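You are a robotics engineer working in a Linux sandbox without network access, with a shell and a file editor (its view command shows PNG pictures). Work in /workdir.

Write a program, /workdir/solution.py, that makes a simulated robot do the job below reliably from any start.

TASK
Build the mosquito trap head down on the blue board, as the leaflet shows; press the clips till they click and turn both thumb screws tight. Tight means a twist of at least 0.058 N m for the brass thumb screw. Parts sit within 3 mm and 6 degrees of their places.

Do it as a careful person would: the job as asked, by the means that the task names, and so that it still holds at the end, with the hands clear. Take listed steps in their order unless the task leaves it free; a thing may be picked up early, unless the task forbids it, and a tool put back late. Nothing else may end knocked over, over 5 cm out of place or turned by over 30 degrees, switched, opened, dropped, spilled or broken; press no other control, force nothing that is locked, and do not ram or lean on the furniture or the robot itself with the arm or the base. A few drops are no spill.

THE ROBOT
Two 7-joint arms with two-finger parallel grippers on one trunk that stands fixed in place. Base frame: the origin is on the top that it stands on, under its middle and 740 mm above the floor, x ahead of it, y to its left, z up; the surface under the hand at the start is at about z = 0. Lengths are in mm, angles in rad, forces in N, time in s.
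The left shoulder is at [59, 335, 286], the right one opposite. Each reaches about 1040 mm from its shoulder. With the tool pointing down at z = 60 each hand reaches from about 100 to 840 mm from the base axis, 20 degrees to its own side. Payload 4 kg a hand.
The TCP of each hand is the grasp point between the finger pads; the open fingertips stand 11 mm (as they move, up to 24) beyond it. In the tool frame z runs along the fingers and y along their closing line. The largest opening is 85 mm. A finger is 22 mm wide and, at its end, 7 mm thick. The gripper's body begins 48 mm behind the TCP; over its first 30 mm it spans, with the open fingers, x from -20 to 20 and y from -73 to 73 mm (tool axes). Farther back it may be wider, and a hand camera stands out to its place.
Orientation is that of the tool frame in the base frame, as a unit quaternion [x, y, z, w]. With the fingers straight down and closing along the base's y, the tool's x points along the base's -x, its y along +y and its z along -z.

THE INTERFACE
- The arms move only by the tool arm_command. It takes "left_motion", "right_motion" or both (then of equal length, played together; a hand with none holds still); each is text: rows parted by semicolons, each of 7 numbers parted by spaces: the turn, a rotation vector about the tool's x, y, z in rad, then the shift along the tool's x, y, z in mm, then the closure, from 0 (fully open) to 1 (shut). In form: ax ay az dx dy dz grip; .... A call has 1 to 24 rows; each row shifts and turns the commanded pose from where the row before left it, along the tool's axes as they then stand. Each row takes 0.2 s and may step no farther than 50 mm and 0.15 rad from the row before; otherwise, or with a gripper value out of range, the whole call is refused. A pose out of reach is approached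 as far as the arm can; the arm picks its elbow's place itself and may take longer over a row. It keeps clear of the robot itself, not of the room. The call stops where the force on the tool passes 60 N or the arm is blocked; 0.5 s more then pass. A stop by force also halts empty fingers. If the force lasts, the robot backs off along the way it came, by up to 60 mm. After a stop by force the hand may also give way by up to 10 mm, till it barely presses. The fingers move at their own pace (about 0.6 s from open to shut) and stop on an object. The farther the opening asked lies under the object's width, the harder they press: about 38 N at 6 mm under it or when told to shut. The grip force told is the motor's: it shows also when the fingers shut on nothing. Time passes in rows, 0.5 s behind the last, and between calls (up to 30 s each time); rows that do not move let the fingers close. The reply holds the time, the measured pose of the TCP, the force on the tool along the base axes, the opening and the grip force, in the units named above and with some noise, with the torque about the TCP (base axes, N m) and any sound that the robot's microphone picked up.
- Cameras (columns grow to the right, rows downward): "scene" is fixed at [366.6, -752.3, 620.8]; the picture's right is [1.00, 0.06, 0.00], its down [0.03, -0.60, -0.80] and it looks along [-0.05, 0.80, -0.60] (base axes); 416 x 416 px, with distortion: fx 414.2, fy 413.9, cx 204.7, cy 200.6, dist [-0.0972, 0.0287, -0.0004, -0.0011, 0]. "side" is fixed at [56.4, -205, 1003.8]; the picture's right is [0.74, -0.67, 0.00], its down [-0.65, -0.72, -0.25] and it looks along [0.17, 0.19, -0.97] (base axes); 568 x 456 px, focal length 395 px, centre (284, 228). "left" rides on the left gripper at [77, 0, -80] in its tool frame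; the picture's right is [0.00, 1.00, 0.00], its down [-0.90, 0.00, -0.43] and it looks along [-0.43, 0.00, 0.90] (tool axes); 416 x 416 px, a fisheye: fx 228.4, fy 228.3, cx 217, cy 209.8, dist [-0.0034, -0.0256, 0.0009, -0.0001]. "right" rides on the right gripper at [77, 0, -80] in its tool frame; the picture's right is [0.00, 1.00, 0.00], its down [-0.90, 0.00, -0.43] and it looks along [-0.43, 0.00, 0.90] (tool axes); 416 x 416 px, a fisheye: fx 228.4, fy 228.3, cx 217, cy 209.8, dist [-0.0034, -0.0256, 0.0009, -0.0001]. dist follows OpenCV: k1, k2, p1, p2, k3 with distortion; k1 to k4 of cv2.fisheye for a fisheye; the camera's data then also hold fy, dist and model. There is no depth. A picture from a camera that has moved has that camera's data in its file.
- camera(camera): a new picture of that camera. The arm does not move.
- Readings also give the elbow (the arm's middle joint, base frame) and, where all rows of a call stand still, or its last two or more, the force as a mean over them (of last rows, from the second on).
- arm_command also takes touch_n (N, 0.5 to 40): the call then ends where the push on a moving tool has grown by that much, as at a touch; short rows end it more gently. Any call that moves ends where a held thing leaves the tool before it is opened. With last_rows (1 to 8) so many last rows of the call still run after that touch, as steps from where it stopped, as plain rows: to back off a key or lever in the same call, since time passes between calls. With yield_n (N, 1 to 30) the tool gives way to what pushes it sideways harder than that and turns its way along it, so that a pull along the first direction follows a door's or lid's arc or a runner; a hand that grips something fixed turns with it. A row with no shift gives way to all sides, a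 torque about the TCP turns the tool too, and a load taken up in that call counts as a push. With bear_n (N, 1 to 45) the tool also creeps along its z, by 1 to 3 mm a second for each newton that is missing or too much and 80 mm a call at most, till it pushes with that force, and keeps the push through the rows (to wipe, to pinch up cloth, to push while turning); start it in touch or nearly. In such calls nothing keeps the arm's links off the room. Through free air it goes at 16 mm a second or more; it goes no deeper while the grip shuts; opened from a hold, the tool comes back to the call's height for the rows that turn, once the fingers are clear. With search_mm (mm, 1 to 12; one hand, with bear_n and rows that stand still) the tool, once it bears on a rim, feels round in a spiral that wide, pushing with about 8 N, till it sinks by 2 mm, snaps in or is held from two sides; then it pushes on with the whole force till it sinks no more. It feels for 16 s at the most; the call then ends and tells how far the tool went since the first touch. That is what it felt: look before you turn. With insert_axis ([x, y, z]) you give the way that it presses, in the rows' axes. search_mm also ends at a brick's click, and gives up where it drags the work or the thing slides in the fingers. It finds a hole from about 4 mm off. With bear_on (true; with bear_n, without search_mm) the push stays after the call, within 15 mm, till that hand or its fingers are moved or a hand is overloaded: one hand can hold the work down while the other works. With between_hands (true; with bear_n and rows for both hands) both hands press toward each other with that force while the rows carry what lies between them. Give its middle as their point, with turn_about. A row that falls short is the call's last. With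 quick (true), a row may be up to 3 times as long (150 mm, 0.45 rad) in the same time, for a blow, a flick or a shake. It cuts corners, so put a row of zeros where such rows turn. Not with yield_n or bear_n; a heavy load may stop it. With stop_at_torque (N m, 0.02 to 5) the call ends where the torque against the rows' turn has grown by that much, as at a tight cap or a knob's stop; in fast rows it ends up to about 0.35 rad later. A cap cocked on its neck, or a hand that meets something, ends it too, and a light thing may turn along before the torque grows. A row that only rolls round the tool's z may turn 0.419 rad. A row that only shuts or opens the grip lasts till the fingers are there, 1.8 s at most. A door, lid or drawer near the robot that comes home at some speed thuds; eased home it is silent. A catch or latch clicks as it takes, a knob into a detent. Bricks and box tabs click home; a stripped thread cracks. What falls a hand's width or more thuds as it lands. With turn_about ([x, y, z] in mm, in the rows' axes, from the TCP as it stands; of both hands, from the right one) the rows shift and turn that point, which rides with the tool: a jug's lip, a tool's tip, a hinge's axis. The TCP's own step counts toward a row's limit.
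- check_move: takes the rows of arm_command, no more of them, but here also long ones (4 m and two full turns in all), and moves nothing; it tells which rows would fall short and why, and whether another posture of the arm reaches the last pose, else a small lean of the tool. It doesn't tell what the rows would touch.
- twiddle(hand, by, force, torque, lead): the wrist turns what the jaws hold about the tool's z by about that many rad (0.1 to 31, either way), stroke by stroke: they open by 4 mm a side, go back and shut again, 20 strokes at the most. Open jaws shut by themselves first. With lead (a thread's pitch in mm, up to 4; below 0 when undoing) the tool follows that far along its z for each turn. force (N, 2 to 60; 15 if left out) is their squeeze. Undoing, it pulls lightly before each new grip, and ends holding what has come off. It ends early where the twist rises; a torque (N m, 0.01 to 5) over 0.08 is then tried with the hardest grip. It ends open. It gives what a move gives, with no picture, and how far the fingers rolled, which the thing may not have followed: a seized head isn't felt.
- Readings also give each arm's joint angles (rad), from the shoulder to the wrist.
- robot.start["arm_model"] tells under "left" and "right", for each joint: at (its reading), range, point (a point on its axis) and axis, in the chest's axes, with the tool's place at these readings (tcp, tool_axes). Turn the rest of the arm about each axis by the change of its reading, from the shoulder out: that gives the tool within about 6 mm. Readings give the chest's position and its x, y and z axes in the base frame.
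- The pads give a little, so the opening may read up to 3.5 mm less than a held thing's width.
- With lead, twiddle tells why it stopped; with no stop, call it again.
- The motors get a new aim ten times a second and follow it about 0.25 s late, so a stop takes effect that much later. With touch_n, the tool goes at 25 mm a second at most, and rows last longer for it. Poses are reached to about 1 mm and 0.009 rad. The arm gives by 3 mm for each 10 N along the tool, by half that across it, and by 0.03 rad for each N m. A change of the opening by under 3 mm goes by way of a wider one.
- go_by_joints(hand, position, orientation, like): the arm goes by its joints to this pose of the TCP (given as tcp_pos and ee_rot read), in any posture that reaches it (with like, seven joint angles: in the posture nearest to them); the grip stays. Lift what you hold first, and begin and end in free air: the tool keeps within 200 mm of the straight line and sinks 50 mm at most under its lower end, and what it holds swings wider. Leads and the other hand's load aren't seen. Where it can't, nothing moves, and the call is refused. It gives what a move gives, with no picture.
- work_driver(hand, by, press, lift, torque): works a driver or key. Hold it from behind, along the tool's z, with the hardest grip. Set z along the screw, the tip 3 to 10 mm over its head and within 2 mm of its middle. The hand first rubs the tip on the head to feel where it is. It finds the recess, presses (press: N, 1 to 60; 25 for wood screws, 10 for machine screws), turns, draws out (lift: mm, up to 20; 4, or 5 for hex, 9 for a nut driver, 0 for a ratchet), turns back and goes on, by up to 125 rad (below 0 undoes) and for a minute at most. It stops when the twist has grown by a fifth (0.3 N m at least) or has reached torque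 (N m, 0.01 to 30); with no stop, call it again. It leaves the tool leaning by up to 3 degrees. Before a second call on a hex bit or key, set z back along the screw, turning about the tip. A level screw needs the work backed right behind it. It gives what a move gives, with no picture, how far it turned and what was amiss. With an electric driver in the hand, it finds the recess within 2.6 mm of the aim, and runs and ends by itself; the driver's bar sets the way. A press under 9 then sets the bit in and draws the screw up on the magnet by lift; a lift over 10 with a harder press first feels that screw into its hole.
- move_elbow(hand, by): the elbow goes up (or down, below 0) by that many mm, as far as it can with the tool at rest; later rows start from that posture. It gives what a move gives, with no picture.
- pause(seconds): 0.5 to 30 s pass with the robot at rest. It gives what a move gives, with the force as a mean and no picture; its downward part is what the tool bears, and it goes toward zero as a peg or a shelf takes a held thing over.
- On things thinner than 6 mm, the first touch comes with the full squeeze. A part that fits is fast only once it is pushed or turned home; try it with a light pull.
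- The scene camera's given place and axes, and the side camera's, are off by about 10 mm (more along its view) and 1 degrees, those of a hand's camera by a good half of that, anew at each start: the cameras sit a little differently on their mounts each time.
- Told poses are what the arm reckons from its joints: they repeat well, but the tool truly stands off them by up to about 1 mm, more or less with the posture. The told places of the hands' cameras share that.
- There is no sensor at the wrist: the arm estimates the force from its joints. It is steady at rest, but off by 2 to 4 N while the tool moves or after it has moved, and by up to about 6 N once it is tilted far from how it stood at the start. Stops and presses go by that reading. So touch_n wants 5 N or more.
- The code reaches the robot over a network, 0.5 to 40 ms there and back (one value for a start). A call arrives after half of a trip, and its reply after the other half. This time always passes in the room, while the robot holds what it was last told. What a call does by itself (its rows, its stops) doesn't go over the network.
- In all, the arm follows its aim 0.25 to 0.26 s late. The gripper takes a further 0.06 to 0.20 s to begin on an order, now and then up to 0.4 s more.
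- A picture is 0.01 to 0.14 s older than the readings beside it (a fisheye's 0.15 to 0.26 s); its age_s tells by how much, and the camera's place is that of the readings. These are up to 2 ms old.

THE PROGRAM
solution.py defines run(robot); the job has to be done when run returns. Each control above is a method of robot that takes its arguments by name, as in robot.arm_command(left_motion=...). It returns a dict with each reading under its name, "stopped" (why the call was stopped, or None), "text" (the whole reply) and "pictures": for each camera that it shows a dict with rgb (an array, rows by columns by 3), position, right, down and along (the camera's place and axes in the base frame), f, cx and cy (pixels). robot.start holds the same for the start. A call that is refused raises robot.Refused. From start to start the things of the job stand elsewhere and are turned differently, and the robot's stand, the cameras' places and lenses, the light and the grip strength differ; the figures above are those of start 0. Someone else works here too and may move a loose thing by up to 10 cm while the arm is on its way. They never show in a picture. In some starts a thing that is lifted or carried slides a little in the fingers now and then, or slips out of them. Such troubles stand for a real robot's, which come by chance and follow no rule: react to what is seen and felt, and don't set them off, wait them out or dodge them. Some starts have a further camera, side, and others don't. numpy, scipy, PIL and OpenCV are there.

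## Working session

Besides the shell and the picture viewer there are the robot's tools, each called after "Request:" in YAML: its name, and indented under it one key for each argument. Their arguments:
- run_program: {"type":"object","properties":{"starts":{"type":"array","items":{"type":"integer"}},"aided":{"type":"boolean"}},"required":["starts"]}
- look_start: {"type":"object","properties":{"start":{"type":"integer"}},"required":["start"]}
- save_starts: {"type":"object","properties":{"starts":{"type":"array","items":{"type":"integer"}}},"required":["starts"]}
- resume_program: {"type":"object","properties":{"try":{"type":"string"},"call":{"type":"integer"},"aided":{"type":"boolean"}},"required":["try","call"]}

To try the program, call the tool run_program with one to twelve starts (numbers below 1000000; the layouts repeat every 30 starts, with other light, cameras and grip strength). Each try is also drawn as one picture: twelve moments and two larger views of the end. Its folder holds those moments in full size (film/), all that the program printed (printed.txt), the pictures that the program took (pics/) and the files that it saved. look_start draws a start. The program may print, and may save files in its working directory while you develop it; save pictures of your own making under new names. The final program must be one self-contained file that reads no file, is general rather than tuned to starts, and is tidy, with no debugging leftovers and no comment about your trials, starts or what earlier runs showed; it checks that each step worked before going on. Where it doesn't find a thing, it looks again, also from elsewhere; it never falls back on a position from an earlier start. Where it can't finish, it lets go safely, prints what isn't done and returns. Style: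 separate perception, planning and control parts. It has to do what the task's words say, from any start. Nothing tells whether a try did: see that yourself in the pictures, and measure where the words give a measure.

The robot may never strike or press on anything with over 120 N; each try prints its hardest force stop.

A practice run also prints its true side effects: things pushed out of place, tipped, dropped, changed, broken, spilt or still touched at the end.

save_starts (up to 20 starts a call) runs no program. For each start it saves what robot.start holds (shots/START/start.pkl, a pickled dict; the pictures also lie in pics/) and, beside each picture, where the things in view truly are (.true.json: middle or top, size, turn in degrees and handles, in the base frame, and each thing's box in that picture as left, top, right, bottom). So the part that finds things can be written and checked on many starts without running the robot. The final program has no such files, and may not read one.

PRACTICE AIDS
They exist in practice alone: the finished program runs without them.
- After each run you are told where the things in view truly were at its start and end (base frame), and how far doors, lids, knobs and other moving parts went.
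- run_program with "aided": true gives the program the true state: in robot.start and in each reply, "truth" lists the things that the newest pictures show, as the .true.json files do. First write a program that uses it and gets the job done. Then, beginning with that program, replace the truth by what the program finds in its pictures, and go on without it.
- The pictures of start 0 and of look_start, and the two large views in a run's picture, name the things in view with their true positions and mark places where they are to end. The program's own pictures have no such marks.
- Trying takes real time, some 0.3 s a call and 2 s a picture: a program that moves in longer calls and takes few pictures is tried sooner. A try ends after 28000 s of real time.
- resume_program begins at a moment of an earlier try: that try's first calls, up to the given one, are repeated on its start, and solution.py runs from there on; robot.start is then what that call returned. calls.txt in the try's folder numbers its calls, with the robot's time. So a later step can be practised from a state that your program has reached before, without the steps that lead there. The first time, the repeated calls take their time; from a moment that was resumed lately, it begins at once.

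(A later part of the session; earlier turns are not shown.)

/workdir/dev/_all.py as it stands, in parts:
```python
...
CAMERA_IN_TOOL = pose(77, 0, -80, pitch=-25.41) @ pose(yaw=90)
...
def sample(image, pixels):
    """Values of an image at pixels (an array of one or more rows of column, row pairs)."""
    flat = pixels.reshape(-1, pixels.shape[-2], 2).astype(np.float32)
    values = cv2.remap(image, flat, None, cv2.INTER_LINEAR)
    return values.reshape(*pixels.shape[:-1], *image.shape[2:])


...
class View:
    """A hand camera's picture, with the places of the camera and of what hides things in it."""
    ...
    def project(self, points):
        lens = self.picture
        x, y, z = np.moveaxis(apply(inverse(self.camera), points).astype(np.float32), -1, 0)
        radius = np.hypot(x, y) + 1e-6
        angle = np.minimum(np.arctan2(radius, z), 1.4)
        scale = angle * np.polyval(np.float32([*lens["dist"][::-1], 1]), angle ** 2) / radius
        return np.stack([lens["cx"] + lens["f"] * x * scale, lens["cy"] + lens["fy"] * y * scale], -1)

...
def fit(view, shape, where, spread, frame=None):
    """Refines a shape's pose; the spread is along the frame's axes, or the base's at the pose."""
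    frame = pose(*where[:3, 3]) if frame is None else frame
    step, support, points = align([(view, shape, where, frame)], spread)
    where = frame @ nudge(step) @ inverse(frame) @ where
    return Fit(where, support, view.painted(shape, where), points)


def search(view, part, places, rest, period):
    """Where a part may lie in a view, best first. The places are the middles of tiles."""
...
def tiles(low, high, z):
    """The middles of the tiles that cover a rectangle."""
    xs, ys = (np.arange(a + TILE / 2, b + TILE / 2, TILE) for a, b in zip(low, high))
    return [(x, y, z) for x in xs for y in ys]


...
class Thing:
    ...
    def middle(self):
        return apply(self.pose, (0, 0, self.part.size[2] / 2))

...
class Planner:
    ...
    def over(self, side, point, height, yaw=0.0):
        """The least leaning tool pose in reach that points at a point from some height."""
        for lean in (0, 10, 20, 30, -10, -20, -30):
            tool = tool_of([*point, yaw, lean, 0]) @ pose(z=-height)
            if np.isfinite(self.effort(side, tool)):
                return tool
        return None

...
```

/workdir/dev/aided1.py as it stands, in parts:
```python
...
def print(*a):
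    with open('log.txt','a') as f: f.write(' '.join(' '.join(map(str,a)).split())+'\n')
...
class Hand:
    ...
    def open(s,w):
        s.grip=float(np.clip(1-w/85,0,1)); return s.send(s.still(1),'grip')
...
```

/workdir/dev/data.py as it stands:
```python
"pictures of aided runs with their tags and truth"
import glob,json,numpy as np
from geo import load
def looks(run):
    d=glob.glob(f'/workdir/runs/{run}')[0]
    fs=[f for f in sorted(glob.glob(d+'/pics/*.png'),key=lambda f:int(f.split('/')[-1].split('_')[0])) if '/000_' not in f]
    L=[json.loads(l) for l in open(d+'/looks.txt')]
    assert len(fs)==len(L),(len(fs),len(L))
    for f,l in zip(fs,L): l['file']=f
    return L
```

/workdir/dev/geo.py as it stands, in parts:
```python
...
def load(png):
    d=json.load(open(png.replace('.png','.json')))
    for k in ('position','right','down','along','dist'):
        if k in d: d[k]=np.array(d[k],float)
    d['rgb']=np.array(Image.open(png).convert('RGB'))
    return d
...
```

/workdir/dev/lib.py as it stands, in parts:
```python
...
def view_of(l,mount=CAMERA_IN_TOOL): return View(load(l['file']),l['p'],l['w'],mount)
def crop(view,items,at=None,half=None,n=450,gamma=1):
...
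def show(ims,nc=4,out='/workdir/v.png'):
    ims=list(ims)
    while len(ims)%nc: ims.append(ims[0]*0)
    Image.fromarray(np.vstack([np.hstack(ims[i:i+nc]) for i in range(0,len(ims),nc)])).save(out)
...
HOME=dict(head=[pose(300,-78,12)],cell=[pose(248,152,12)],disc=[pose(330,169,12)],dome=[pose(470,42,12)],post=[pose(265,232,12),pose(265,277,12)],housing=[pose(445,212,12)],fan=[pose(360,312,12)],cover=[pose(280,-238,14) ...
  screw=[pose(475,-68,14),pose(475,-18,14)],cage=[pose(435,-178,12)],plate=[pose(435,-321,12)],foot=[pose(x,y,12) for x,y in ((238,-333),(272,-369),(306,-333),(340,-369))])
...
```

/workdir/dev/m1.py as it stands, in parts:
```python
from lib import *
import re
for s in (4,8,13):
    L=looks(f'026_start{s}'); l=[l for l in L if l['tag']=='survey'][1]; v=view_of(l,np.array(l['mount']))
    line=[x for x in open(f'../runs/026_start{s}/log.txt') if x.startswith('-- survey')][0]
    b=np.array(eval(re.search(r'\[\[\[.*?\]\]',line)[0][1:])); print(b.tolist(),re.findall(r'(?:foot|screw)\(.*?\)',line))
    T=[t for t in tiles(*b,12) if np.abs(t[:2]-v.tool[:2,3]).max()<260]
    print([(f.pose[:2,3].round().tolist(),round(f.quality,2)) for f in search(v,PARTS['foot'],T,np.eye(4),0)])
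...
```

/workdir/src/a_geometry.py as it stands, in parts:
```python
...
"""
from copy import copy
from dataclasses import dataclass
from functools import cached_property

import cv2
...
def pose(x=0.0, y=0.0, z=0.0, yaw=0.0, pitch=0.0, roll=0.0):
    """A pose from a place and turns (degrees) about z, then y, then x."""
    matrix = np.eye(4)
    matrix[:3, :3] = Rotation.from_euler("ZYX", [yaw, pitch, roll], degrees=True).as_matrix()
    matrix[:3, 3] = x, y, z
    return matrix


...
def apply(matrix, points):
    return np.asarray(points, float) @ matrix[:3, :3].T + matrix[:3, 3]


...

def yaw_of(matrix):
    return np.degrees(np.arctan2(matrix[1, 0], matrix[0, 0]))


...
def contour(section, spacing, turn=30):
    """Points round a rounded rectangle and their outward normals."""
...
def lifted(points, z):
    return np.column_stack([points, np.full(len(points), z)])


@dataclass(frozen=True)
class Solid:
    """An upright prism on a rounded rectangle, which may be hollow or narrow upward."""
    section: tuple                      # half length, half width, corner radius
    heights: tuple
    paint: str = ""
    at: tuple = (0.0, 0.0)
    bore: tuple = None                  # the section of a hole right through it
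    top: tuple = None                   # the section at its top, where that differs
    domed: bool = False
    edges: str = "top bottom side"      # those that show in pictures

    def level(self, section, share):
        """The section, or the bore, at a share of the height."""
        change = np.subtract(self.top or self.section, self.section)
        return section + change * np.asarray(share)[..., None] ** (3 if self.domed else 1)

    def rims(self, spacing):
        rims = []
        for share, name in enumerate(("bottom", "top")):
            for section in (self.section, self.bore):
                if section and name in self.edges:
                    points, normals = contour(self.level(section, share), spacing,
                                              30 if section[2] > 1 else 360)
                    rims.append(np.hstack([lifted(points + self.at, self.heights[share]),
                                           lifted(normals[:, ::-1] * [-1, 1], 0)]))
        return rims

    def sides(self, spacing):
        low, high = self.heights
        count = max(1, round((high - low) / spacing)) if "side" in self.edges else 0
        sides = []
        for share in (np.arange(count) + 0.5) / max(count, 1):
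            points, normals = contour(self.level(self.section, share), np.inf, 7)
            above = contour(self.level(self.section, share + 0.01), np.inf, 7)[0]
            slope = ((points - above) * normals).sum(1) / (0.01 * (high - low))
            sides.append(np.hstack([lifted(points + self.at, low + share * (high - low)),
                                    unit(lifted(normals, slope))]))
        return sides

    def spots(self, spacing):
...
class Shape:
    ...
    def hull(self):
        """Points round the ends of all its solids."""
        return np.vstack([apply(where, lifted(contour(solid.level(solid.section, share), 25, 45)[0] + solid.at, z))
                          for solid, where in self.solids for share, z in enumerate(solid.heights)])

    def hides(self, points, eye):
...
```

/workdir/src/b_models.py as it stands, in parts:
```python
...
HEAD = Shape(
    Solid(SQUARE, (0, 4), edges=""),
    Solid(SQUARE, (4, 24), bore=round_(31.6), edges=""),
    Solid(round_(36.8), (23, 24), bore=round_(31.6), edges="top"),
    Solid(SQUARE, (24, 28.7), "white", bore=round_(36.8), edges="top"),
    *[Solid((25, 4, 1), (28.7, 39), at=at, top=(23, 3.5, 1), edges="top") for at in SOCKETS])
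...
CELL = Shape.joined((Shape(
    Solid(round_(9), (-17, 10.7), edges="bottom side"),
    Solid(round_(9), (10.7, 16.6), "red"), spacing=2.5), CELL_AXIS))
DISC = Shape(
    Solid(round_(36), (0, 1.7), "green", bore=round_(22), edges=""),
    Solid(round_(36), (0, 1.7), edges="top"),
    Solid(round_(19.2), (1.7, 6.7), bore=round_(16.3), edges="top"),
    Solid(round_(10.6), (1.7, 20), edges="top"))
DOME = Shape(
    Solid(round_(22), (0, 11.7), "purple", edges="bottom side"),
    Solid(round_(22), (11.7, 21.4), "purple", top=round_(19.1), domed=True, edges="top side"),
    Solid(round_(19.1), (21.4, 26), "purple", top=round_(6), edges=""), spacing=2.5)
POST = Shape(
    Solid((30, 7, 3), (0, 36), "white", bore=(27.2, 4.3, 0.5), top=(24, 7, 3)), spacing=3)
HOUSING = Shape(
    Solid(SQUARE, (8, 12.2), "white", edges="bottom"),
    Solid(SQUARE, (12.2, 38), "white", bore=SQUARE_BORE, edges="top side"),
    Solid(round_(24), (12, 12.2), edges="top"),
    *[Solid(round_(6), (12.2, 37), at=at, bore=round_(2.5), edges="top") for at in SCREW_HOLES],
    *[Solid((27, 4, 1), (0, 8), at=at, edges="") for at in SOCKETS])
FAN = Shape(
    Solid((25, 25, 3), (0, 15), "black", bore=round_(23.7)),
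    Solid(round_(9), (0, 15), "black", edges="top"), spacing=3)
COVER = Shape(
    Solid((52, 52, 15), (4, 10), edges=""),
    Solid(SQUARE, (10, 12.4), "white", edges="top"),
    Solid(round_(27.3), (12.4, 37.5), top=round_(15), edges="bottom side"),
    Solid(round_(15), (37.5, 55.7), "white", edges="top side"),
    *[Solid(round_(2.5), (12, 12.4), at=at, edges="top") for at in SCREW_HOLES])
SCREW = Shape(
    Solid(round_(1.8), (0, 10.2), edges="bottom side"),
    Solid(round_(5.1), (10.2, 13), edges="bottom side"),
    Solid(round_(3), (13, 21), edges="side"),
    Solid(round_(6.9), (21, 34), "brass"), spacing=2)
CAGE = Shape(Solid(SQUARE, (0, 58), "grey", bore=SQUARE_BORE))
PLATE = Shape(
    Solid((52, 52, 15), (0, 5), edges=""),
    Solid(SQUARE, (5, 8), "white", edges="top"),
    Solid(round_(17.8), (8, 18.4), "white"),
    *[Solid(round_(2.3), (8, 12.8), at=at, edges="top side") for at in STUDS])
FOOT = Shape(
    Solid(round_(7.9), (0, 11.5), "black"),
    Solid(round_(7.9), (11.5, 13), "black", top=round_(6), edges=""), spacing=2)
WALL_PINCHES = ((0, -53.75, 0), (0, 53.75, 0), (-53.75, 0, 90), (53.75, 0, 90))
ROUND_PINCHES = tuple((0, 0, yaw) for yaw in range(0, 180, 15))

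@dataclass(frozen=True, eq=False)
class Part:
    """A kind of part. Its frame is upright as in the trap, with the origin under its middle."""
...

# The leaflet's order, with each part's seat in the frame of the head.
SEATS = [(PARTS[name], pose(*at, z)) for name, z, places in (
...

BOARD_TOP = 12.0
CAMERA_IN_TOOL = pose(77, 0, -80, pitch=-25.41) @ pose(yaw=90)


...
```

```bash
cd /workdir; cp -r src src_v1; python - <<'E'
p='src/a_geometry.py'; s=open(p).read()
s=s.replace('''from copy import copy
from dataclasses import dataclass
from functools import cached_property
''','''import re
from copy import copy
from dataclasses import dataclass, replace
from functools import cached_property
from itertools import islice
''')
s=s.replace('''def yaw_of(matrix):
    return np.degrees(np.arctan2(matrix[1, 0], matrix[0, 0]))
''','''def yaw_of(matrix):
    return np.degrees(np.arctan2(matrix[..., 1, 0], matrix[..., 0, 0]))
''')
s=s.replace('''        return np.vstack([apply(where, lifted(contour(solid.level(solid.section, share), 25, 45)[0] + solid.at, z))
                          for solid, where in self.solids for share, z in enumerate(solid.heights)])
''','''        return np.vstack([apply(where, solid.ends()) for solid, where in self.solids])
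''')
s=s.replace('''    def rims(self, spacing):
''','''    def ends(self):
        return np.vstack([lifted(contour(self.level(self.section, share), 25, 45)[0] + self.at, z)
                          for share, z in enumerate(self.heights)])

    def rims(self, spacing):
''')
open(p,'w').write(s)

p='src/b_models.py'; s=open(p).read()
a=s.index('@dataclass(frozen=True, eq=False)\nclass Part'); b=s.index("# The leaflet's order")
s=s[:a]+'''@dataclass(frozen=True)
class Toppled:
    """How a part lies, and is gripped, when it has fallen over."""
    yaw: float                  # the tool's turn on it
    width: float                # between the pads
    depth: float                # from its axis to the side on which it lies
    low: float                  # the least height on it that the pads may reach


@dataclass(frozen=True, eq=False)
class Part:
    """A kind of part. Its frame is upright as in the trap, with the origin under its middle."""
    name: str
    shape: Shape
    size: tuple                 # half length, half width and height
    period: int                 # the least turn about z after which it is the same; 0 if round
    width: float = 0.0          # between the pads
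    tip: float = 0.0            # height of the fingertips on it
    pinches: tuple = ROUND_PINCHES      # where the pads meet, and the tool's turn there
    count: int = 1
    raised: float = 0.0         # height over the board at which its holder keeps it
    entry: float = 16.0         # height over its seat from which it goes straight down
    gap: float = 2.5            # height over its seat at which it is let go
    spare: float = 14.0         # how far the fingers open to let it go
    button: tuple = None        # where it is pressed to click its clip
    force: float = 12.0         # the most that it is pressed with
    toppled: Toppled = None

    @property
    def rests(self):
        """Its poses on a level surface: upright and, if it can fall over, on its side."""
        if not self.toppled:
            return [np.eye(4)]
        return [np.eye(4), (pose(z=self.toppled.depth, pitch=-90)
                            @ pose(z=-self.tip - 5, yaw=-self.toppled.yaw))]

    def alike(self, where):
        """All poses in which it looks as it does in this one."""
        return [where @ pose(yaw=yaw) for yaw in range(0, 360, self.period or 15)]


PARTS = {part.name: part for part in (
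    Part("head", HEAD, (55, 55, 39), 180),
    Part("cell", CELL, (9, 17, 18), 360, 18, 6, ((0, 0, 90),), entry=25, gap=5, spare=8,
         button=(0, 0, 18), force=15),
    Part("disc", DISC, (36, 36, 20), 0, 22, 9, button=(0, 0, 20.2)),
    Part("dome", DOME, (22, 22, 26), 0, 44, 10, entry=28, button=(0, 0, 26)),
    Part("post", POST, (30, 7, 36), 180, 14, 23, ((0, 0, 0),), count=2, button=(0, 0, 36),
         force=10, toppled=Toppled(90, 55, 7, 11)),
    Part("housing", HOUSING, (55, 55, 38), 180, 2.5, 24, WALL_PINCHES, entry=20,
         button=(0, 0, 12.2)),
    Part("fan", FAN, (25, 25, 15), 90, 50, 5, ((0, 0, 0), (0, 0, 90)), entry=35, spare=8),
    Part("cover", COVER, (55, 55, 56), 180, 30, 42, raised=2, gap=3),
    Part("screw", SCREW, (7, 7, 34), 0, 14, 23, count=2, raised=2, entry=19, gap=4.5,
         toppled=Toppled(0, 14, 6.9, 12)),
    Part("cage", CAGE, (55, 55, 58), 90, 2.5, 44, WALL_PINCHES, button=(0, -53.75, 58), force=11),
    Part("plate", PLATE, (55, 55, 19), 90, 36, 10.5, button=(0, 0, 19), force=14),
    Part("foot", FOOT, (8, 8, 13), 0, 16, 3.5, count=4, gap=3, button=(0, 0, 13), force=7,
         toppled=Toppled(0, 16, 7.9, -1.5)))}

'''+s[b:]
s=s.replace('''BOARD_TOP = 12.0
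''','''BOARD_TOP = 12.0
HOLDER_TOP = BOARD_TOP + 9      # of the wooden strips that hold some of the parts
''')
open(p,'w').write(s)
E
grep -n "set_down" runs/026_start10/log.txt | sed -n 22,27p | cut -c1-150; grep -n "screw_in" runs/026_start10/log.txt | head -14 | cut -c1-170
cd dev; cat > f1.py <<'E'
from lib import *
import glob
def contrast(view,where,z):
    ring=[(5*np.cos(a),5*np.sin(a),z) for a in np.arange(8)*np.pi/4]
    core=[(0,0,z),(1,0,z),(-1,0,z),(0,1,z),(0,-1,z)]
    g=lambda P: sample(view.colours,view.project(apply(where,P)))[:,0]
    return np.median(g(ring))-g(core).mean(), g(ring).mean()
for s in (3,4,6,7,8,9,10,11,12,13):
    out=[]
    for l in looks(f'026_start{s}'):
        if l['tag'] in('approach','pick') and l['p'][1]<-300 and l['p'][0]<360:
            v=view_of(l,np.array(l['mount'])); T=min(HOME['foot'],key=lambda T:np.linalg.norm(T[:2,3]-l['p'][:2]))
            f=fit(v,FOOT,T,(2,2,.5,.5,.5,1)); out.append(round(float(contrast(v,f.pose,13)[0]),2))
    print(s,out)
E
python f1.py; grep -n "374\|375\|385\|386" ../runs/016_start0/calls.txt | cut -c1-200; cat ../runs/016_start0/pics/385_right.json; tail -5 ../runs/016_start0/log.txt
```

```text
281:#232 288.8 r set_down (301.2 -78.7 177.0 | -0 9 -0) e [ 0.5 0.5 -0.1] F [ 0.1 -0.8 -1.4] w 30.0 el -320
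282:#233 290.8 r set_down (300.8 -78.9 166.8 | -0 10 -0) e [ 0.1 0.3 -0.3] F [ 0.4 -1.6 -1.3] w 30.0 el -318
283:#234 291.9 r set_down (300.8 -78.9 166.7 | -0 10 -0) e [ 0.1 0.3 -0.4] F [-0.2 -0.7 -1.4] w 44.5 el -318
304:#249 309.9 r set_down (256.3 -119.3 159.7 | -0 -1 0) e [ 0. 0.8 -0.2] F [ 0.2 -1.8 -0.1] w 14.0 el -329
305:#250 312.0 r set_down (256.9 -119.8 152.4 | -0 -1 0) e [0.6 0.3 2.5] F [ 1.1 -1.5 -0.2] w 14.0 el -326 ['stopped in row 7 (righ']
306:#251 312.9 r set_down (256.9 -119.8 152.3 | -0 -1 0) e [ 0. 0. -0.1] F [ 0.2 -0.5 -0.9] w 28.3 el -326
307:#252 313.9 r screw_in (257.4 -120.8 152.2 | -0 -0 -0) e [-0.7 -0.4 -0. ] F [-0.2 -0.3 -1.7] w 28.3 el -326
308:#253 321.5 r screw_in (258.3 -120.0 151.6 | 0 -0 -0) e [ 0.5 0.6 -0.1] F [-0.2 -1.1 -2.7] w 22.4 el -356
309:#254 328.9 r screw_in (257.8 -119.9 151.2 | 0 -0 0) e [ 0. 0.7 -0. ] F [ 0.9 0.3 -1.8] w 22.1 el -374
310:#255 336.4 r screw_in (258.2 -120.4 150.5 | -0 -0 0) e [ 0.4 0.2 -0.3] F [-0.7 -1.5 -2. ] w 22.1 el -374
311:#256 343.6 r screw_in (258.3 -120.8 150.0 | 0 -0 0) e [ 0.5 -0.2 -0.3] F [ 0.3 -0.7 -1.3] w 22.1 el -373
312:#257 350.9 r screw_in (258.6 -120.4 149.5 | 0 -0 -0) e [ 0.8 0.2 -0.3] F [-0.3 -1.4 -0.7] w 22.1 el -372
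313:#258 358.0 r screw_in (258.2 -120.0 149.1 | 0 -0 -0) e [ 0.4 0.6 -0.2] F [-0.3 -1.1 -1.9] w 22.1 el -371
314:#259 365.4 r screw_in (258.5 -119.8 148.4 | -0 -0 0) e [ 0.7 0.8 -0.4] F [ 0.6 -1.4 -1.6] w 22.1 el -372
315:#260 372.6 r screw_in (258.4 -120.3 148.1 | -0 -0 0) e [ 0.6 0.3 -0.3] F [-0.3 -0.1 -1.8] w 22.1 el -373
316:#261 379.9 r screw_in (258.5 -120.3 147.7 | -0 -0 0) e [ 0.7 0.3 -0.2] F [ 1. -1. -2.5] w 22.1 el -373
317:#262 387.1 r screw_in (258.0 -120.1 147.0 | 0 -0 -0) e [ 0.2 0.5 -0.4] F [ 0. -1.6 -1.2] w 21.6 el -369
318:#263 398.3 r screw_in twiddle (257.8 -119.9 147.0 | -6 -0 -0) e [-0. 0.7 -0.4] F [-0.1 -0.2 -0.2] w 21.3 el -366 ['fingers rolled: 0.035', 'strokes: 2', 'stopped: the
319:#264 399.5 r screw_in (257.7 -119.9 171.9 | -6 -0 -0) e [-0.1 0. -0.1] F [-0.5 -1.6 -1.1] w 21.3 el -379
343:#282 421.1 r screw_in (340.3 -37.7 152.0 | -0 -0 0) e [-0.1 0.4 -0.2] F [ 0.1 -0.6 -1.4] w 28.3 el -319
3 [-0.04, -0.0, -0.08, -0.08, -0.05, -0.02, -0.01, -0.01]
4 [-0.05, -0.04, -0.02, -0.0, -0.01, -0.02, -0.02, -0.02]
6 [-0.01, -0.01, -0.01, -0.02, -0.03, -0.04, -0.02, 0.03]
7 [-0.07, -0.06, -0.04, 0.03, -0.03, 0.0, -0.01, 0.03, 0.08]
8 [-0.04, -0.06, -0.02, 0.01, 0.02, 0.05, -0.01, -0.03]
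9 [-0.02, 0.0, -0.02, 0.02, -0.02, 0.01, -0.01, 0.03]
10 [0.01, -0.04, -0.0, -0.02, -0.01, 0.0, -0.01, 0.06]
11 [-0.03, -0.03, -0.02, -0.01, 0.0, -0.02, -0.0, 0.03]
12 [-0.02, -0.01, -0.01, -0.01, 0.0, 0.03, -0.03, 0.08]
13 [-0.03, -0.01, -0.03, 0.01, -0.02, 0.04, 0.0, 0.04]
{"position": [260.3, -43.1, 244.8], "right": [-0.004, 1.0, 0.01], "down": [0.906, -0.0006, 0.4233], "along": [0.4233, 0.0108, -0.9059], "f": 228.4, "cx": 217.0, "cy": 209.8, "fy": 228.3, "dist": [-0.0034, -0.0256, 0.0009, -0.0001], "model": "fisheye", "age_s": 0.224}587.0 r press5 [336.3 -42.3 193.9] e [-0.2 -0.6 -1.8] [0.3 0.5 0.3] F [-1.9 1.8 1.2] w 0.0 30.2 el -338
591.9 r press8 [336.2 -42.2 172.3] e [-0.3 -0.5 -1.4] [0.3 0.5 0.3] F [-1.6 1.4 1.6] w 0.0 30.3 el -333
596.8 r press12 [336.4 -42.1 149.9] e [-0.1 -0.4 -1.8] [0.3 0.5 0.3] F [-0.6 0.2 1.1] w 0.0 30.1 el -325
601.7 r press16 [335.7 -42. 128.4] e [-0.8 -0.3 -1.3] [0.3 0.5 0.3] F [-0.1 1.8 1.6] w 0.0 30.1 el -318
truth [('rubber foot', [229.0, -123.0, 101.0], -81.0)]
```

```bash
cd /workdir/dev; cat > t1.py <<'E'
import re,glob,sys,numpy as np
R={}
for d in sorted(sum((glob.glob(f'/workdir/runs/{r}_start*') for r in sys.argv[1:]),[])):
    prev=None
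    for l in open(d+'/log.txt'):
        if l.startswith('== install'): cur=l.split()[2]; n=0
        if l.startswith('FIT measure_load'): n=0
        if ' set_down ' in l and l[0]=='#':
            n+=1
            if n==2:
                m=re.search(r'e \[(.*?)\] F \[(.*?)\]',l); R.setdefault(cur,[]).append(m[1].split()[2]+('T' if 'stopped' in l else '')+('S' if 'snap' in l else ''))
for k,v in R.items(): print(k,' '.join(v))
E
python t1.py 025 026
cat > f2.py <<'E'
from lib import *
exec(open('f1.py').read().split('for s in')[0])
ims=[]
for n,p in ((385,[336.3,-42.2,165]),(374,[336.3,-42.2,200])):
    pic=load(f'../runs/016_start0/pics/{n}_right.png')
    ax=np.column_stack([pic['right'],pic['down'],pic['along']]); R=ax@CAMERA_IN_TOOL[:3,:3].T
    v=View(pic,np.array(pic['position'])-R@[77,0,-80],30,CAMERA_IN_TOOL)
    fs=search(v,PARTS['foot'],tiles((300,-50),(450,120),12),np.eye(4),0); f=fs[0]
    print(f.pose[:3,3],f.quality,contrast(v,f.pose,13)); ims.append(crop(v,[(FOOT,f.pose)],half=20,gamma=.5))
show(ims,2)
E
python f2.py
```

```text
cell 1.3 1.6 0.9 1.1 0.7 0.8 1.4 5.6T 0.7 0.9 5.5T 6.3T 5.4T 6.3T 0.9 1.T 1. 0.9
disc 0.5 0.8 -0.1 0.8 -0.2 -0.3 0.6 0.4 -0.4 0.2 0. 0.2 0.2
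dome -0. -0.2 0. 0.5 0.1 0.2 0.1 0.6 -0.5 0.6 0.8 -0.3
post 0.1 -0.4 0.1 0.3 0. -0.7 0.1 -0.2 0.2 -0.3 1. 0.2 0.2 -0.2 0.5 0.1 0.2 -0.3 0.1 0.4 0. -0.8 -0.4 1.
housing -0.1 0.4 0.3 -0.6 0.8 0. 0.4 0.3 0.1 -0.3 -0.6 -0.2
fan 0.5 -0. -0.1 0.5 -0. -0.6 -0.5 0.8 0.5 0.2 0.3 1.
cover -0.1 -0.3 0.1 0.7 0. 0.5 0.3 -0.6 -0.3 -0.1 0.1 -0.2
screw 2.1T 2.4T 2.5T 2.4T 2.4T 2.1T 1.4 1.6 2.5 3.9T 2.8T 2.4T 2.T 2.2T 2.8T 2.4T 2.3T 2.5T 2.1T 2.8T 2.4T 3.7T 2.3T 1.6
cage 0.2 0.1 -0.1 0.2 0.1 0.4 0. 0.4 -0.2 0.1 0.2 0.3
plate 0.5 0.9 -0.4 0.7 0. 0.5 0. -0.4 0.2 0.3 0.4 -0.2
foot 1. -0.3 1. 0.3 0.9 0.3 0.4 -0. 0.6 0.6 0.1 0.5 0.7 -0.1 0.7 0.3 0.3 1.1 0.3 0.3 -0.3 0.8 0.9 -0.4 0.8 0.8 0.1 -0.7 0.4 0.7 -1.1 0.2 0.6 0.2 0.8T 0.8 0.4 1.1 0.2 0.9 -0.5 1.6 -0. 1.T 0.9
[359.36  30.48  12.5 ] 0.745333630017412 (np.float32(1.064865), np.float32(-0.5847577))
[357.21  29.28  12.02] 0.8310082096877758 (np.float32(0.70129645), np.float32(-0.5980292))
```

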